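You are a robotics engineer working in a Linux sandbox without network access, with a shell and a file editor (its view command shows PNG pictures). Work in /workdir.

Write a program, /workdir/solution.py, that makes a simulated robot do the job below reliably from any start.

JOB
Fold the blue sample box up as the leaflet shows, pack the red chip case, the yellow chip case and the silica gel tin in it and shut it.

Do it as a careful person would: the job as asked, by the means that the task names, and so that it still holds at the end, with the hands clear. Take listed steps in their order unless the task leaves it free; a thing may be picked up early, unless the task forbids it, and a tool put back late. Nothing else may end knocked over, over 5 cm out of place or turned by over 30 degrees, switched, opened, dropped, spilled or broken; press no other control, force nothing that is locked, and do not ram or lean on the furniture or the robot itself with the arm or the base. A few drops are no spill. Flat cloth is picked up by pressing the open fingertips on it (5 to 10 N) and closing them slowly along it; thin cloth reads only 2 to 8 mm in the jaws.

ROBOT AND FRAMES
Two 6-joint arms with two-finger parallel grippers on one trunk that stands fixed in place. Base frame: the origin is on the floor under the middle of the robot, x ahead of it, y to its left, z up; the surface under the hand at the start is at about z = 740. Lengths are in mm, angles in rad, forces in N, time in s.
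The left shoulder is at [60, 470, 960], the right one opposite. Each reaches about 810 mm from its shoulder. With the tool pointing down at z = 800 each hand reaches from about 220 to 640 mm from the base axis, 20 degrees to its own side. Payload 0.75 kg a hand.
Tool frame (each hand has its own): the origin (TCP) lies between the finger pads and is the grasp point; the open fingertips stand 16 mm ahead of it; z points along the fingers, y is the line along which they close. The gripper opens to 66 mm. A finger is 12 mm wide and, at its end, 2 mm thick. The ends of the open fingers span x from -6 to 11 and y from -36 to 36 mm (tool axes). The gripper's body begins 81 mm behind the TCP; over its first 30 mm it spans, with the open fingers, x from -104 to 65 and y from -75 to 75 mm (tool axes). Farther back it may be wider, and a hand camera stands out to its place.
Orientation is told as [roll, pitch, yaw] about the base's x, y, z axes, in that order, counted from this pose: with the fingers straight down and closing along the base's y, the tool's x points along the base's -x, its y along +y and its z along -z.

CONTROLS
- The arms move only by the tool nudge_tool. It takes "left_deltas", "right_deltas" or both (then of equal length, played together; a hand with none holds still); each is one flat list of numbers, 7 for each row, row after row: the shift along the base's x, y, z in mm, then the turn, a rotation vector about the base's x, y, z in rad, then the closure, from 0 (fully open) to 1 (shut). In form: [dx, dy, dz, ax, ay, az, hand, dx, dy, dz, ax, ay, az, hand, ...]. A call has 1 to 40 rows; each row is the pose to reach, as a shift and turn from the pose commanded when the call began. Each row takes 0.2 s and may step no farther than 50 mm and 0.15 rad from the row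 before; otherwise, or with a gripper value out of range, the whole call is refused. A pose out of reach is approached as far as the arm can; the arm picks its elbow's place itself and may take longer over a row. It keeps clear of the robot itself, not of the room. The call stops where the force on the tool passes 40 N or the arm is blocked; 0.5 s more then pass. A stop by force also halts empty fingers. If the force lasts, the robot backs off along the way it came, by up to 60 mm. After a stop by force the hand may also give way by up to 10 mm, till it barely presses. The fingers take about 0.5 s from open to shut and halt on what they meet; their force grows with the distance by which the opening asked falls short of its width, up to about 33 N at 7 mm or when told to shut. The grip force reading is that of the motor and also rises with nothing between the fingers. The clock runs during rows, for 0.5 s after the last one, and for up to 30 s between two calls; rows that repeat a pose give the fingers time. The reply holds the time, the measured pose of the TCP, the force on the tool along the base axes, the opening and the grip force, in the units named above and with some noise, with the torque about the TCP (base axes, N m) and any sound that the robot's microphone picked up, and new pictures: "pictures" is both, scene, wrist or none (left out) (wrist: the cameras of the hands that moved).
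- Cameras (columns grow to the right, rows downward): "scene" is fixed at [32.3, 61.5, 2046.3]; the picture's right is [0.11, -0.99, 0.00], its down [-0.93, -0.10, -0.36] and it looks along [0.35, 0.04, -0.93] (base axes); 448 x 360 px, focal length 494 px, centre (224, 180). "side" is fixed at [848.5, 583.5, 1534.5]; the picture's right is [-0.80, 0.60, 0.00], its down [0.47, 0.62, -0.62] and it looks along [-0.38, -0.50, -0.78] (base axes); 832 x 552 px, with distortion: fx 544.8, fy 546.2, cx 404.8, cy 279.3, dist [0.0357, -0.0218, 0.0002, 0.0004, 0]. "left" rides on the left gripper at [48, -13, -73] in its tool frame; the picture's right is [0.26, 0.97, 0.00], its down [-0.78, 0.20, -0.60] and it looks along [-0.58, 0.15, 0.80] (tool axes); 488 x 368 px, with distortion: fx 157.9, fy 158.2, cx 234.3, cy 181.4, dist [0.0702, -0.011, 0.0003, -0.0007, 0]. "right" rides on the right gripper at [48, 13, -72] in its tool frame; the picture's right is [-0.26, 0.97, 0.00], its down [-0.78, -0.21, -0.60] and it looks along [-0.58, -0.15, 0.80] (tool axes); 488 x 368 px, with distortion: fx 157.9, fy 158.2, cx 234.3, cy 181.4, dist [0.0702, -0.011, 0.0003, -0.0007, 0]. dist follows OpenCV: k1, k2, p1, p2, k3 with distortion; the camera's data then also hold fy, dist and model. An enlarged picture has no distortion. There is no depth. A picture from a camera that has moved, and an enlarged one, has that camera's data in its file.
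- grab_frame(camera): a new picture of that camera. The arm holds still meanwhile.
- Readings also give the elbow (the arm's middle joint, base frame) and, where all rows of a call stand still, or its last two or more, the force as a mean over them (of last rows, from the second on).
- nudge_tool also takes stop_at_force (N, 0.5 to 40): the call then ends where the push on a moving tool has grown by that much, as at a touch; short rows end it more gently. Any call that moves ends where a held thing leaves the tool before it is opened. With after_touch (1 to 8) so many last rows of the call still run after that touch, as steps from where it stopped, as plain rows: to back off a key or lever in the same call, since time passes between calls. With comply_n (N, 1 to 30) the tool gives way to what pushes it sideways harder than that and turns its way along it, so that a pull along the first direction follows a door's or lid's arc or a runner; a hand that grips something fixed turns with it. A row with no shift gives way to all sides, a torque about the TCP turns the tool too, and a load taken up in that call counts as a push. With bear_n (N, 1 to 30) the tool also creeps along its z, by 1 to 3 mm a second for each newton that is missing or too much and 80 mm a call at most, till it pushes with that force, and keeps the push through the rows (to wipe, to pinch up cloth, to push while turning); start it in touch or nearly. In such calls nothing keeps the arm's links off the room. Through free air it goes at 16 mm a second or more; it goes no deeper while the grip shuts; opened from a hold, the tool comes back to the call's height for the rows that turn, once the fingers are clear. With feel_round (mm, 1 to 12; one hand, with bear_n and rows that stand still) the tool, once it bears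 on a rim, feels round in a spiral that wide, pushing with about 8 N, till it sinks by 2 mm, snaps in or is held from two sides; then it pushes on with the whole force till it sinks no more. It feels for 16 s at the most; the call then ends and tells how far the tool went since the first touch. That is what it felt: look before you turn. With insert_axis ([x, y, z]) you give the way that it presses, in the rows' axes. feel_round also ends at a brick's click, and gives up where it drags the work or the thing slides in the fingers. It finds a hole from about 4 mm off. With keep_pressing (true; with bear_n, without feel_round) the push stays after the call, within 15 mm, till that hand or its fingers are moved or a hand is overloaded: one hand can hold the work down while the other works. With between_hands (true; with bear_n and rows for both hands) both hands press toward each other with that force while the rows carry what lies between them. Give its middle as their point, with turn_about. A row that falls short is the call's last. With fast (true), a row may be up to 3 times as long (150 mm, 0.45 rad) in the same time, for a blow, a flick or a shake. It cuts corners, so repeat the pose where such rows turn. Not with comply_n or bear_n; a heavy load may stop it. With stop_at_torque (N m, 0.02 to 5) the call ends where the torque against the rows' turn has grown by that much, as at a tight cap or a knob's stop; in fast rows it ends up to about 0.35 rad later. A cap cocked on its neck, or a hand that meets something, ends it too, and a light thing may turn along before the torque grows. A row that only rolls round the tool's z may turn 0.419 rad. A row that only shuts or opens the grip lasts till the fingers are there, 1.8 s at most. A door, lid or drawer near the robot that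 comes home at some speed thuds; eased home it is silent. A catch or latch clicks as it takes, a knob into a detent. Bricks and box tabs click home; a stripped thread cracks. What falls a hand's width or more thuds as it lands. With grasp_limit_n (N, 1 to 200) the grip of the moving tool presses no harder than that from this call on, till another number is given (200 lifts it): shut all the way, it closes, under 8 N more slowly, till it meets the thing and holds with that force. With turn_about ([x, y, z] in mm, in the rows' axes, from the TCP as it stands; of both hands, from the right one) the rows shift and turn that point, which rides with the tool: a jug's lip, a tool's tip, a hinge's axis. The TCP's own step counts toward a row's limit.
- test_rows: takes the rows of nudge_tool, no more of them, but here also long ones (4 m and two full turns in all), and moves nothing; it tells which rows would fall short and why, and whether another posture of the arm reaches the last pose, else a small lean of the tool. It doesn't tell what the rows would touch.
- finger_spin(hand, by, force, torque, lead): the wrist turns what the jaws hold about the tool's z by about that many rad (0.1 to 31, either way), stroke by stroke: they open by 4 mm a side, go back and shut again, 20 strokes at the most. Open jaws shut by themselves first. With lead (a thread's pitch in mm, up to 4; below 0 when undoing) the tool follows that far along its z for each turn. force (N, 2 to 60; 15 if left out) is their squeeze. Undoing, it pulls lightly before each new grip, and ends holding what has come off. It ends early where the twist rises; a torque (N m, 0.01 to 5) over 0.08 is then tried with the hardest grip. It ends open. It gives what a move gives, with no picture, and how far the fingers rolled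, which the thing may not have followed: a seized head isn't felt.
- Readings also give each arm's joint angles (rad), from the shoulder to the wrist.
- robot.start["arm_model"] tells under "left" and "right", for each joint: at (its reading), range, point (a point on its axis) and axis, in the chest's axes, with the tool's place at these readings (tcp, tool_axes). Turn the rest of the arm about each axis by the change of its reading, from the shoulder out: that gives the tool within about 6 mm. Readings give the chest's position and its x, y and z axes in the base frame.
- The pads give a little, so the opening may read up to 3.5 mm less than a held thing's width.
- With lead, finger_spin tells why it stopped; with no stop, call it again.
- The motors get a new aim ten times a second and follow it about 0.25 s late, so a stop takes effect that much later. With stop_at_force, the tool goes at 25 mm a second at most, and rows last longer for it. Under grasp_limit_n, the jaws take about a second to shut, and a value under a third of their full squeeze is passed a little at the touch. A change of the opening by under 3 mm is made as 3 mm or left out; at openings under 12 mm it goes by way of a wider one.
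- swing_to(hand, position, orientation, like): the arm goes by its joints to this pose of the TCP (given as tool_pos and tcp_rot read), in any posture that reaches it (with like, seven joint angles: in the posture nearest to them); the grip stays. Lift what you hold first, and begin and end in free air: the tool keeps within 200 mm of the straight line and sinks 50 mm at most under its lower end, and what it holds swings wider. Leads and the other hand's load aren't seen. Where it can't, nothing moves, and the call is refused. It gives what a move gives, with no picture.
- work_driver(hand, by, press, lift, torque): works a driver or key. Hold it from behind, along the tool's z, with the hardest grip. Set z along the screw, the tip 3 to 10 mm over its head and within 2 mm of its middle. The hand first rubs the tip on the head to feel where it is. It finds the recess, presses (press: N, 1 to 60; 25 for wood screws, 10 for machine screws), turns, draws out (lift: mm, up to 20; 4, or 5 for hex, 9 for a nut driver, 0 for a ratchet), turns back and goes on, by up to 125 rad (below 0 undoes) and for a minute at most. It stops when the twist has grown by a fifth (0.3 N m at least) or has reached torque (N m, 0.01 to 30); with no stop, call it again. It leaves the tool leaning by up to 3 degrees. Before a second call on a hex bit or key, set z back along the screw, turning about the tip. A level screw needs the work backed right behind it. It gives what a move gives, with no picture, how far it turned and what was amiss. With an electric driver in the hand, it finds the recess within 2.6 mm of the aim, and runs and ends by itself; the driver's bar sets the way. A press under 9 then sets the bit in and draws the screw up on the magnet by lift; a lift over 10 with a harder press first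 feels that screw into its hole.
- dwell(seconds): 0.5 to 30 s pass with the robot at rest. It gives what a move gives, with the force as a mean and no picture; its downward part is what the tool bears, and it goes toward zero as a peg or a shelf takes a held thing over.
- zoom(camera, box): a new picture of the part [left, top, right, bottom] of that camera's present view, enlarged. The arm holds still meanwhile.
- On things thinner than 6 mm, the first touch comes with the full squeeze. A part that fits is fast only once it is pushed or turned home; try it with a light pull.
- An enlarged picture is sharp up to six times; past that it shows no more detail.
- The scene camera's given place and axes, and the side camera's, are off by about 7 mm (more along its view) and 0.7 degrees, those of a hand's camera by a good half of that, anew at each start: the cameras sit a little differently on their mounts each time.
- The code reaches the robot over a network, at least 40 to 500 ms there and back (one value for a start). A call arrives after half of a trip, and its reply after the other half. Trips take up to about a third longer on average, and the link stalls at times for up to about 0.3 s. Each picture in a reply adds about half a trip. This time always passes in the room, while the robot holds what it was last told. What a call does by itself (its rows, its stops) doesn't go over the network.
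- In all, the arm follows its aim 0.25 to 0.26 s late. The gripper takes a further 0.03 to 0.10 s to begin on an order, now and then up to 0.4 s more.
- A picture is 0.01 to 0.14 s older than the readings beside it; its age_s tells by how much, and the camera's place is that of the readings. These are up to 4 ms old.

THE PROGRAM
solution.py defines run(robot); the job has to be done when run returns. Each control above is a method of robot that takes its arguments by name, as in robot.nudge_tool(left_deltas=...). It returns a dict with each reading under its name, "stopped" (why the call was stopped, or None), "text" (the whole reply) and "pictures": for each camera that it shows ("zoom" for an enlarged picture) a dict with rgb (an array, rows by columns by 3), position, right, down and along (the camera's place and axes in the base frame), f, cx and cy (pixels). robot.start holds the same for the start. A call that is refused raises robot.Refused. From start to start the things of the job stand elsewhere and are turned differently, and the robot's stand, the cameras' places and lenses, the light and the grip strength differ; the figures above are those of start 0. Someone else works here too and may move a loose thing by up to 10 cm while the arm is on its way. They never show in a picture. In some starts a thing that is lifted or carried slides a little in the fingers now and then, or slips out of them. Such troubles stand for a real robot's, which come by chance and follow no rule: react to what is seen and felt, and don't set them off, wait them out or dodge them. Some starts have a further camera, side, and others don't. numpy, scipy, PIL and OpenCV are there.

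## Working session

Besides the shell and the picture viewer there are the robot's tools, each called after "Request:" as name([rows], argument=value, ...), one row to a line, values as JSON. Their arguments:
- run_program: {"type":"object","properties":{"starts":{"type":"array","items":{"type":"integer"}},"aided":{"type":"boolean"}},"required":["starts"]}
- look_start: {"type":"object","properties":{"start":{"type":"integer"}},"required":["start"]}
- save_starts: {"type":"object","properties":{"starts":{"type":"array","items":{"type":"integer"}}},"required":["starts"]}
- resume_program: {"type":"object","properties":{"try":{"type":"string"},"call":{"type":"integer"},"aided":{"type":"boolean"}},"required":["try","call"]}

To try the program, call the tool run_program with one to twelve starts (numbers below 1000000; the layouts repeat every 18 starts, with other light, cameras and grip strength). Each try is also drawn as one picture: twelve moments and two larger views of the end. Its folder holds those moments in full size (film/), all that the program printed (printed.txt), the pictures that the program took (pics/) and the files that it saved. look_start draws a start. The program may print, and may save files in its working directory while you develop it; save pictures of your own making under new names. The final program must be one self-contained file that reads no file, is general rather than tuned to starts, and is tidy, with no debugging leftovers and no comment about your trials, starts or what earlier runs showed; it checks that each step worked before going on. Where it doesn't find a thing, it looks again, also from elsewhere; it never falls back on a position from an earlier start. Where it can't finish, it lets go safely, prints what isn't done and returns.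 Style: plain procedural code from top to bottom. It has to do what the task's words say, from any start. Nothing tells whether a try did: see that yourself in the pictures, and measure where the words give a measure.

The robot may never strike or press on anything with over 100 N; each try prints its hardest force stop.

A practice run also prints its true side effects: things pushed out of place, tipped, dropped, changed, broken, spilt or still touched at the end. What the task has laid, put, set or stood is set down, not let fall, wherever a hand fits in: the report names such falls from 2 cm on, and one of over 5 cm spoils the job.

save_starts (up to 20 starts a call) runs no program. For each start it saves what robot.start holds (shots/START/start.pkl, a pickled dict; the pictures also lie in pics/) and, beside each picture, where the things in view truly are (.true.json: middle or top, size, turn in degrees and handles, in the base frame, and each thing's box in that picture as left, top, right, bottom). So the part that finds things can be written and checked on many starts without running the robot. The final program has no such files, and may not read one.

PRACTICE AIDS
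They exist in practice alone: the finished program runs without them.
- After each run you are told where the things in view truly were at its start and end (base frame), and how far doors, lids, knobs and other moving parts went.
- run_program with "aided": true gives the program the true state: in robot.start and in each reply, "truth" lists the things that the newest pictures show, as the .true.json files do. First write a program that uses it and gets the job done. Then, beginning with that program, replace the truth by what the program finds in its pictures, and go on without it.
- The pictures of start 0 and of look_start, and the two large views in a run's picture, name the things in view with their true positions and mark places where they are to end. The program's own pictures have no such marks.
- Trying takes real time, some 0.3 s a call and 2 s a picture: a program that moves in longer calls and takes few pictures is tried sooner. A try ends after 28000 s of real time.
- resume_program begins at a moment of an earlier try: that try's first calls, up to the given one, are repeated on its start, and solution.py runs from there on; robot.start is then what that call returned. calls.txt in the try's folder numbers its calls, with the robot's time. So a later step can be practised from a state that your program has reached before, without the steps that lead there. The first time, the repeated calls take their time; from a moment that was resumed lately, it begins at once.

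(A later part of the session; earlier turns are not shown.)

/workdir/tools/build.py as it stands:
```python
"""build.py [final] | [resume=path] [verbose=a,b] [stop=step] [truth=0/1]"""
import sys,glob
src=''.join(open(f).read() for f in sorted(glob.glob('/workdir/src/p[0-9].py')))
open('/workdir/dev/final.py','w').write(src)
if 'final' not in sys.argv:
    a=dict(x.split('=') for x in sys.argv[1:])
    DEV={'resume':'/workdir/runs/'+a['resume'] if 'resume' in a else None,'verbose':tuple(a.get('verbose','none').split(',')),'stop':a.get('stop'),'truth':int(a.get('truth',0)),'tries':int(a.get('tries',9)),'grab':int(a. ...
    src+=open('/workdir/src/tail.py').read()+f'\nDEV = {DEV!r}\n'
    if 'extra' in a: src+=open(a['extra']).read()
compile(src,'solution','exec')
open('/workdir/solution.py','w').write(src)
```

Request:
run_program(starts=[47,39,15], aided=true)

```text
start 47: the program ran to its end; ended at 376 s after 93 calls; force stops 0; side effects: none; picture: runs/074_start47/film.png
truly, at the start (base frame, mm): blue sample box middle [468.0, 283.0, 741.0], turned 22.0 degrees; red chip case middle [372.0, -82.0, 749.0], turned -97.0 degrees; blue sample box inside top [468.0, 284.0, 743.0], turned 22.0 degrees; yellow chip case middle [503.0, 21.0, 749.0], turned -103.0 degrees; silica gel tin middle [261.0, 147.0, 748.0], turned 49.0 degrees; blue sample box left back ear middle [327.0, 347.0, 741.0], turned to 0.0 degrees (shut 90.0, open 0.0); blue sample box left side middle [369.0, 243.0, 741.0], turned to -0.0 degrees (shut 90.0, open 0.0); blue sample box left front ear middle [411.0, 139.0, 741.0], turned to -0.0 degrees (shut 90.0, open 0.0); blue sample box back wall middle [426.0, 387.0, 741.0], turned to -0.0 degrees (shut 90.0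, open 0.0); blue sample box left lid wing middle [296.0, 453.0, 741.0], turned to 0.0 degrees (shut 90.0, open 0.0); blue sample box lid middle [387.0, 486.0, 741.0], turned to 0.0 degrees (shut 90.0, open 0.0); blue sample box front wall middle [510.0, 179.0, 741.0], turned to -0.0 degrees (shut 90.0, open 0.0); blue sample box inner wall middle [531.0, 125.0, 741.0], turned to -0.0 degrees (shut 90.0, open 0.0); blue sample box right back ear middle [526.0, 426.0, 741.0], turned to 0.0 degrees (shut 90.0, open 0.0); blue sample box wall top middle [521.0, 152.0, 741.0], turned to -0.0 degrees (shut 90.0, open 0.0); blue sample box right side middle [568.0, 323.0, 741.0], turned to -0.0 degrees (shut 90.0, open 0.0)
truly, at the end (base frame, mm): blue sample box middle [384.0, 10.0, 742.0], turned -40.0 degrees; red chip case middle [527.0, -281.0, 749.0], turned -157.0 degrees; blue sample box inside top [385.0, 11.0, 743.0], turned -40.0 degrees; yellow chip case middle [703.0, 275.0, 749.0], turned -106.0 degrees; silica gel tin middle [592.0, -352.0, 748.0], turned 1.0 degrees; blue sample box left back ear middle [381.0, 159.0, 761.0], turned to 1.2 degrees (shut 90.0, open 0.0); blue sample box left lid wing middle [454.0, 242.0, 742.0], turned to 0.2 degrees (shut 90.0, open 0.0); blue sample box right front ear middle [387.0, -140.0, 760.0], turned to 0.0 degrees (shut 90.0, open 0.0); blue sample box inner wall middle [274.0, -120.0, 742.0], turned to -0.0 degrees (shut 90.0, open 0.0); blue sample box wall top middle [293.0, -98.0, 742.0], turned to -0.0 degrees (shut 90.0, open 0.0); blue sample box left side middle [308.0, 74.0, 760.0], turned to 47.1 degrees (shut 90.0, open 0.0); blue sample box front wall middle [311.0, -76.0, 742.0], turned to 0.3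 degrees (shut 90.0, open 0.0); blue sample box lid middle [526.0, 177.0, 741.0], turned to 0.1 degrees (shut 90.0, open 0.0); blue sample box back wall middle [456.0, 95.0, 742.0], turned to -0.1 degrees (shut 90.0, open 0.0); blue sample box lid flap middle [592.0, 255.0, 742.0], turned to 0.1 degrees (shut 90.0, open 0.0); blue sample box left front ear middle [236.0, -12.0, 760.0], turned to 0.1 degrees (shut 90.0, open 0.0)
truly, parts that move: blue sample box left back ear turns from 90 (shut) to 0 (open) degrees: 0 at the start, 0 to 1.3 on the way, 1.2 at the end; blue sample box left side turns from 90 (shut) to 0 (open) degrees: -0 at the start, -8.8 to 92.6 on the way, 47.1 at the end; blue sample box left front ear turns from 90 (shut) to 0 (open) degrees: -0 at the start, -0 to 0.1 on the way, 0.1 at the end; blue sample box back wall turns from 90 (shut) to 0 (open) degrees: -0 at the start, -2.1 to 5 on the way, -0.1 at the end; blue sample box left lid wing turns from 90 (shut) to 0 (open) degrees: 0 at the start, 0 to 0.2 on the way, 0.2 at the end; blue sample box lid turns from 90 (shut) to 0 (open) degrees: 0 at the start, 0 to 3.9 on the way, 0.1 at the end; blue sample box front wall turns from 90 (shut) to 0 (open) degrees: -0 at the start, -0.1 to 0.3 on the way, 0.3 at the end; blue sample box inner wall turns from 90 (shut) to 0 (open) degrees: -0 at the start, -0 to -0 on the way, -0 at the end

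start 39: the program ran to its end; ended at 311 s after 79 calls; force stops 1, the hardest at 40 N; side effects: none; picture: runs/074_start39/film.png
truly, at the start (base frame, mm): blue sample box middle [362.0, 31.0, 741.0], turned -146.0 degrees; red chip case middle [647.0, -314.0, 749.0], turned -55.0 degrees; blue sample box inside top [363.0, 29.0, 743.0], turned -146.0 degrees; yellow chip case middle [472.0, -381.0, 749.0], turned 63.0 degrees; silica gel tin middle [459.0, 306.0, 748.0], turned -4.0 degrees; blue sample box right back ear middle [336.0, -122.0, 741.0], turned to 0.0 degrees (shut 90.0, open 0.0); blue sample box front wall middle [299.0, 124.0, 741.0], turned to -0.0 degrees (shut 90.0, open 0.0); blue sample box wall top middle [283.0, 148.0, 741.0], turned to -0.0 degrees (shut 90.0, open 0.0); blue sample box right front ear middle [210.0, 64.0, 741.0], turned to -0.0 degrees (shut 90.0, open 0.0); blue sample box right lid wing middle [406.0, -208.0, 741.0], turned to 0.0 degrees (shut 90.0, open 0.0); blue sample box inner wall middle [267.0, 171.0, 741.0], turned to -0.0 degrees (shut 90.0, open 0.0); blue sample box right side middle [273.0, -29.0, 741.0], turned to -0.0 degrees (shut 90.0, open 0.0); blue sample box back wall middle [425.0, -62.0, 741.0], turned to -0.0 degrees (shut 90.0, open 0.0); blue sample box left front ear middle [387.0, 184.0, 741.0], turned to -0.0 degrees (shut 90.0, open 0.0); blue sample box lid middle [485.0, -151.0, 741.0], turned to 0.0 degrees (shut 90.0, open 0.0); blue sample box left side middle [450.0, 91.0, 741.0], turned to -0.0 degrees (shut 90.0, open 0.0)
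truly, at the end (base frame, mm): blue sample box middle [378.0, -9.0, 742.0], turned -140.0 degrees; red chip case middle [647.0, -314.0, 749.0], turned -55.0 degrees; blue sample box inside top [379.0, -11.0, 743.0], turned -140.0 degrees; yellow chip case middle [430.0, -455.0, 749.0], turned 93.0 degrees; silica gel tin middle [459.0, 306.0, 748.0], turned -4.0 degrees; blue sample box right back ear middle [374.0, -158.0, 761.0], turned to 1.1 degrees (shut 90.0, open 0.0); blue sample box right lid wing middle [447.0, -242.0, 742.0], turned to 0.1 degrees (shut 90.0, open 0.0); blue sample box left front ear middle [381.0, 141.0, 760.0], turned to 0.0 degrees (shut 90.0, open 0.0); blue sample box inner wall middle [268.0, 120.0, 742.0], turned to 0.4 degrees (shut 90.0, open 0.0); blue sample box wall top middle [287.0, 99.0, 742.0], turned to 0.4 degrees (shut 90.0, open 0.0); blue sample box right side middle [302.0, -73.0, 760.0], turned to 47.2 degrees (shut 90.0, open 0.0); blue sample box front wall middle [305.0, 76.0, 742.0], turned to 0.1 degrees (shut 90.0, open 0.0); blue sample box lid middle [519.0, -177.0, 741.0], turned to 0.0 degrees (shut 90.0, open 0.0); blue sample box back wall middle [450.0, -95.0, 742.0], turned to -0.0 degrees (shut 90.0, open 0.0); blue sample box lid flap middle [584.0, -256.0, 742.0], turned to 0.2 degrees (shut 90.0, open 0.0); blue sample box right front ear middle [229.0, 13.0, 760.0], turned to 0.0 degrees (shut 90.0, open 0.0)
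truly, parts that move: blue sample box right back ear turns from 90 (shut) to 0 (open) degrees: 0 at the start, 0 to 1.2 on the way, 1.1 at the end; blue sample box front wall turns from 90 (shut) to 0 (open) degrees: -0 at the start, -0.1 to 0.1 on the way, 0.1 at the end; blue sample box wall top turns from 90 (shut) to 0 (open) degrees: -0 at the start, -0 to 0.4 on the way, 0.4 at the end; blue sample box right front ear turns from 90 (shut) to 0 (open) degrees: -0 at the start, -0.1 to -0 on the way, 0 at the end; blue sample box right lid wing turns from 90 (shut) to 0 (open) degrees: 0 at the start, 0 to 0.1 on the way, 0.1 at the end; blue sample box inner wall turns from 90 (shut) to 0 (open) degrees: -0 at the start, -0 to 0.4 on the way, 0.4 at the end; blue sample box right side turns from 90 (shut) to 0 (open) degrees: -0 at the start, -9 to 93.2 on the way, 47.2 at the end; blue sample box back wall turns from 90 (shut) to 0 (open) degrees: -0 at the start, -2.3 to 5.3 on the way, -0 at the end
Trying to crease the sides: stopped in row 8 (left hand): the force on the tool passed its limit at 40 N (the readings are from after the stop); the commanded pose is now the measured one.
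Trying to crease the sides: stopped in row 35 (left hand): the held thing left the tool; the commanded pose is now the measured one.

start 15: the program ran to its end; ended at 191 s after 48 calls; force stops 0; side effects: none; picture: runs/074_start15/film.png
truly, at the start (base frame, mm): blue sample box middle [425.0, -49.0, 741.0], turned 24.0 degrees; red chip case middle [449.0, -410.0, 749.0], turned -158.0 degrees; blue sample box inside top [424.0, -48.0, 743.0], turned 24.0 degrees; yellow chip case middle [504.0, -284.0, 749.0], turned 140.0 degrees; silica gel tin middle [556.0, 350.0, 748.0], turned 152.0 degrees; blue sample box lid middle [335.0, 151.0, 741.0], turned to 0.0 degrees (shut 90.0, open 0.0); blue sample box back wall middle [379.0, 53.0, 741.0], turned to -0.0 degrees (shut 90.0, open 0.0); blue sample box left lid wing middle [245.0, 114.0, 741.0], turned to 0.0 degrees (shut 90.0, open 0.0); blue sample box left back ear middle [282.0, 9.0, 741.0], turned to 0.0 degrees (shut 90.0, open 0.0); blue sample box right lid wing middle [422.0, 193.0, 741.0], turned to 0.0 degrees (shut 90.0, open 0.0); blue sample box lid flap middle [293.0, 244.0, 741.0], turned to 0.0 degrees (shut 90.0, open 0.0); blue sample box right back ear middle [477.0, 96.0, 741.0], turned to 0.0 degrees (shut 90.0, open 0.0); blue sample box left front ear middle [373.0, -196.0, 741.0], turned to -0.0 degrees (shut 90.0, open 0.0); blue sample box left side middle [327.0, -93.0, 741.0], turned to -0.0 degrees (shut 90.0, open 0.0); blue sample box wall top middle [483.0, -178.0, 741.0], turned to -0.0 degrees (shut 90.0, open 0.0); blue sample box front wall middle [471.0, -152.0, 741.0], turned to -0.0 degrees (shut 90.0, open 0.0)
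truly, at the end (base frame, mm): blue sample box middle [381.0, 6.0, 742.0], turned -40.0 degrees; red chip case middle [449.0, -410.0, 749.0], turned -158.0 degrees; blue sample box inside top [382.0, 8.0, 743.0], turned -40.0 degrees; yellow chip case middle [504.0, -284.0, 749.0], turned 140.0 degrees; silica gel tin middle [586.0, 418.0, 748.0], turned 164.0 degrees; blue sample box left back ear middle [378.0, 156.0, 760.0], turned to 0.0 degrees (shut 90.0, open 0.0); blue sample box left lid wing middle [452.0, 239.0, 742.0], turned to 0.0 degrees (shut 90.0, open 0.0); blue sample box right front ear middle [383.0, -144.0, 759.0], turned to 0.0 degrees (shut 90.0, open 0.0); blue sample box inner wall middle [271.0, -122.0, 742.0], turned to -0.0 degrees (shut 90.0, open 0.0); blue sample box wall top middle [289.0, -101.0, 742.0], turned to -0.0 degrees (shut 90.0, open 0.0); blue sample box left side middle [305.0, 71.0, 760.0], turned to 46.8 degrees (shut 90.0, open 0.0); blue sample box front wall middle [308.0, -79.0, 742.0], turned to 0.2 degrees (shut 90.0, open 0.0); blue sample box lid middle [523.0, 173.0, 741.0], turned to 0.1 degrees (shut 90.0, open 0.0); blue sample box back wall middle [454.0, 92.0, 742.0], turned to -0.1 degrees (shut 90.0, open 0.0); blue sample box left front ear middle [232.0, -15.0, 760.0], turned to 0.0 degrees (shut 90.0, open 0.0); blue sample box right side middle [457.0, -58.0, 760.0], turned to 44.7 degrees (shut 90.0, open 0.0)
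truly, parts that move: blue sample box lid turns from 90 (shut) to 0 (open) degrees: 0 at the start, 0 to 3.9 on the way, 0.1 at the end; blue sample box back wall turns from 90 (shut) to 0 (open) degrees: -0 at the start, -2.3 to 4.9 on the way, -0.1 at the end; blue sample box left lid wing turns from 90 (shut) to 0 (open) degrees: 0 at the start, 0 to 0 on the way, 0 at the end; blue sample box left back ear turns from 90 (shut) to 0 (open) degrees: 0 at the start, 0 to 0 on the way, 0 at the end; blue sample box right lid wing turns from 90 (shut) to 0 (open) degrees: 0 at the start, 0 to 0 on the way, 0 at the end; blue sample box lid flap turns from 90 (shut) to 0 (open) degrees: 0 at the start, 0 to 0 on the way, -0 at the end; blue sample box right back ear turns from 90 (shut) to 0 (open) degrees: 0 at the start, 0 to 1.3 on the way, 1.1 at the end; blue sample box left front ear turns from 90 (shut) to 0 (open) degrees: -0 at the start, -0 to -0 on the way, 0 at the end
```

```bash
cd /workdir; python3 tools/build.py final; for s in 47 39 15; do echo "--- $s"; grep -A200 "== crease_sides" runs/074_start$s/log.txt | grep -v "^  c.* | r .* | l \|^  c.* | l .* | r " | sed 's/ | ([0-9-]*,.*//' | awk '/g(1|2)\.[0-9]/{next}{print}' | cut -c1-110 | head -42; done
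```

```text
--- 47
== crease_sides call 49
  c50 t198 | r [-104.5,-114.2,7.6] e[0.5,0.8,3.6] F[0.7,1.5,18.2] g30.2
  c51 t204 | l [-1.1,-86.3,5.2] e[-1.1,1.4,0.1] F[-1.8,4.4,11.9] g65.0
  c52 t208 | l [-2.0,-79.6,3.9] e[-2.0,-0.6,-0.2] F[-2.2,-5.5,7.1] g65.8
  c53 t211 | l [-1.2,-79.3,3.8] e[-1.2,-0.3,-0.3] F[-0.7,-4.9,12.7] g65.0
  c54 t214 | l [-1.1,-77.4,4.2] e[-1.1,1.6,0.2] F[-4.3,-7.0,12.0] g65.2
  c55 t219 | l [-0.5,-79.5,4.1] e[-0.5,-1.1,-0.1] F[1.4,-2.2,2.7] g51.5
  c56 t226 | r [-409.4,-516.3,223.9] e[-2.3,1.8,-1.1] F[0.9,0.3,-0.2] g66.1
  c58 t236 | l [-195.3,-305.5,11.4] e[0.3,0.3,0.4] F[-0.4,-0.8,-1.0] g51.5
  c59 t239 | l [-0.9,-82.4,52.5] e[-0.9,-0.4,-1.7] F[1.0,-2.0,-0.6] g61.6
  c74 t298 | l [0.1,111.8,5.8] e[0.1,1.8,1.8] F[-5.2,5.3,24.5] g31.4
  c75 t304 | r [-1.6,-70.3,5.7] e[-1.6,-1.1,0.7] F[-4.1,-5.3,13.1] g65.8
  c76 t308 | r [-3.0,-77.3,3.9] e[-3.0,0.7,-0.1] F[-1.8,3.7,7.6] g65.8
  c77 t311 | r [-2.4,-77.7,4.0] e[-2.4,0.3,-0.1] F[-0.9,6.5,9.6] g65.2
  c78 t314 | r [-0.2,-78.1,3.9] e[-0.2,-0.1,-0.1] F[-1.0,9.7,10.0] g65.0
  c79 t316 | r [0.9,-79.4,3.8] e[0.9,-1.4,-0.3] F[0.3,13.4,8.2] g64.7
  c80 t320 | r [1.0,-78.6,3.8] e[1.0,-0.2,0.0] F[2.2,1.5,2.0] g51.8
  c82 t330 | l [-143.5,334.2,225.4] e[1.0,-1.2,0.4] F[0.7,-1.2,-0.1] g65.5
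  c83 t333 | r [-1.3,-75.6,23.6] e[-1.3,-0.6,-2.2] F[1.4,0.9,-1.8] g51.8
  c84 t336 | r [-0.0,-74.8,28.9] e[-0.2,0.3,-1.0] F[0.1,-1.1,-2.0] g51.5
  c87 t351 | r [96.3,-128.8,180.0] e[0.2,-1.5,-0.3] F[0.3,0.4,-0.4] g59.6
 look11 t376 (384,10,-40) s- 47 s+ 45 | err 4.7,-2.7,-0.2  cpu2
== press_sides call 93
--- 39
== crease_sides call 30
  c31 t120 | r [-0.6,109.3,6.1] e[-0.6,-0.7,2.1] F[-7.5,-0.2,23.5] g31.6
  c32 t126 | l [-0.8,-71.3,5.2] e[-0.8,-2.4,1.0] F[-0.1,-5.6,11.4] g65.8
  c33 t129 | l [-0.4,-76.7,3.6] e[-0.4,0.9,0.4] F[0.3,3.2,11.9] g65.5
  c34 t132 | l [0.0,-77.6,3.6] e[0.0,0.0,0.4] F[0.0,6.4,8.4] g65.8
  c35 t134 | l [-1.5,-77.8,3.6] e[-1.5,-0.2,0.4] F[-0.1,7.7,8.5] g65.5
  c36 t137 | l [-0.8,-78.1,3.7] e[-0.8,-0.5,0.6] F[-0.6,11.6,11.3] g65.8
     STOP stopped in row 8 (left hand): the force on the tool passed its limit at 40 N (the readings are from 
Trying to crease the sides: stopped in row 8 (left hand): the force on the tool passed its limit at 40 N (the 
  c38 t141 | l [2.9,-77.8,3.8] e[-0.2,-0.1,0.1] F[-0.9,-1.5,1.0] g52.2
  c39 t142 | r [-0.0,107.7,6.9] e[0.1,0.0,0.1] F[-0.0,0.6,1.3] g31.6
  c40 t145 | l [3.8,-92.8,44.1] e[0.6,-0.3,-2.2] F[0.4,2.2,-0.7] g66.1
  c41 t148 | r [0.9,133.1,42.0] e[0.6,0.2,-1.6] F[0.1,-0.4,-0.7] g55.7
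 look5 t154 (361,34,-146)  | err 9.6,3.0,-0.4  cpu1
  c44 t164 | r [-0.9,108.9,6.2] e[-0.9,-1.1,2.2] F[0.2,1.6,19.6] g30.2
  c45 t170 | l [-0.2,-72.2,5.0] e[-0.2,-3.4,0.8] F[-1.3,-6.6,15.8] g65.8
  c46 t173 | l [-0.1,-77.4,4.3] e[-0.1,0.2,1.2] F[0.6,7.5,3.2] g65.8
  c47 t176 | l [0.1,-77.0,4.0] e[0.1,0.6,0.8] F[-0.3,8.0,9.9] g65.8
  c48 t178 | l [0.5,-78.1,3.9] e[0.5,-0.4,0.7] F[0.6,11.3,7.6] g65.8
  c49 t180 | l [0.8,-78.2,3.8] e[0.8,-0.6,0.6] F[-0.3,9.4,12.4] g65.8
  c50 t185 | l [2.3,-77.7,3.9] e[2.3,-0.5,0.1] F[0.2,0.6,1.3] g51.6
  c51 t193 | r [-281.8,276.0,225.4] e[-0.3,-1.5,0.4] F[2.0,-0.3,-0.2] g65.8
  c52 t196 | l [0.4,-76.1,24.0] e[0.4,-1.5,-0.9] F[0.5,0.7,-0.9] g51.6
  c53 t198 | l [0.7,-76.7,31.2] e[0.6,-1.7,1.2] F[-0.0,-2.8,-0.1] g51.6
     STOP stopped in row 35 (left hand): the held thing left the tool; the commanded pose is now the measured 
Trying to crease the sides: stopped in row 35 (left hand): the held thing left the tool; the commanded pose is
  c55 t208 | l [1.2,-75.2,27.1] e[1.0,-1.2,-2.9] F[0.1,-0.1,-0.4] g44.1
  c56 t209 | r [-144.1,4.6,93.5] e[-0.0,0.0,0.2] F[-0.5,-0.4,-0.6] g39.7
  c57 t212 | l [6.9,-93.7,65.1] e[0.1,-0.1,-2.7] F[-0.0,3.8,-1.5] g66.1
  c58 t214 | r [-176.1,34.3,93.6] e[1.2,-0.5,-1.5] F[1.1,-0.7,-0.7] g63.5
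 look6 t222 (363,-12,-138)  | err 9.2,3.1,0.2  cpu1
  c61 t232 | r [-2.2,109.5,5.0] e[-2.2,-0.5,1.0] F[-5.9,0.5,23.8] g28.7
  c62 t238 | l [-1.5,-70.0,5.4] e[-1.5,-1.0,0.8] F[1.2,-3.5,15.0] g65.8
  c63 t242 | l [0.1,-76.4,3.9] e[0.1,1.4,0.3] F[1.1,8.4,6.3] g65.8
  c64 t245 | l [0.2,-77.9,3.9] e[0.2,-0.1,0.3] F[-0.7,6.8,7.1] g65.5
  c65 t247 | l [3.0,-78.0,3.9] e[3.0,-0.2,0.3] F[2.9,2.9,16.7] g65.0
  c66 t250 | l [3.2,-78.0,4.0] e[3.2,-0.1,0.4] F[2.3,6.7,17.1] g65.2
  c67 t259 | l [1.3,-77.2,4.3] e[1.3,-0.2,0.3] F[2.4,-7.3,10.2] g52.8
  c68 t267 | r [-290.6,197.4,223.5] e[-0.5,0.1,-1.5] F[1.0,1.1,0.8] g66.1
  c69 t269 | l [0.4,-75.6,19.9] e[0.4,-0.8,-5.4] F[-0.3,2.4,-1.2] g51.6
  c70 t271 | l [-1.5,-74.5,25.2] e[-1.5,0.5,-4.8] F[-1.0,1.2,-2.4] g51.6
  c73 t285 | l [97.0,-128.8,178.0] e[0.9,-1.5,-2.2] F[0.4,1.7,-0.6] g59.7
--- 15
== crease_sides call 30
  c31 t117 | l [0.0,113.8,5.3] e[0.0,3.8,1.3] F[-2.4,9.5,25.7] g29.7
  c32 t123 | r [-0.5,-69.8,8.2] e[-0.5,-0.5,3.1] F[-7.5,-2.3,10.9] g65.4
  c33 t126 | r [-0.1,-71.9,8.4] e[-0.1,6.1,4.4] F[1.5,6.4,11.9] g65.1
  c34 t130 | r [-0.8,-75.0,7.7] e[-0.8,3.0,3.7] F[-0.9,6.8,11.4] g65.7
  c35 t134 | r [2.2,-79.0,6.8] e[2.2,-1.0,2.8] F[2.5,9.9,7.6] g65.7
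  c36 t138 | r [-0.7,-79.2,7.1] e[-0.7,-1.2,0.2] F[-1.3,-0.5,1.3] g51.6
  c37 t144 | l [30.3,420.4,222.9] e[2.4,-0.4,-2.1] F[1.6,-2.5,-0.1] g66.0
  c38 t146 | r [-0.9,-75.3,24.5] e[-0.9,-0.2,-1.3] F[-1.4,0.2,-1.7] g51.6
  c39 t151 | r [-0.6,-76.0,28.6] e[-0.8,-1.0,-1.3] F[-0.2,1.0,-0.7] g51.6
  c42 t166 | r [97.5,-126.5,180.8] e[1.4,0.8,0.6] F[0.6,1.9,-0.4] g59.7
 look5 t190 (381,6,-40) s- 47 s+ 45 | err 10.3,4.0,-0.8  cpu1
== press_sides call 48
```

```bash
cd /workdir && md5sum solution.py && wc -l solution.py && awk 'length>125' solution.py | head; ls runs | tail -8
```

```text
c49e21e1be87d86db9e8edaa8cb5f60d  solution.py
1712 solution.py
072_start24
072_start25
072_start39
072_start47
073_start21
074_start15
074_start39
074_start47
```

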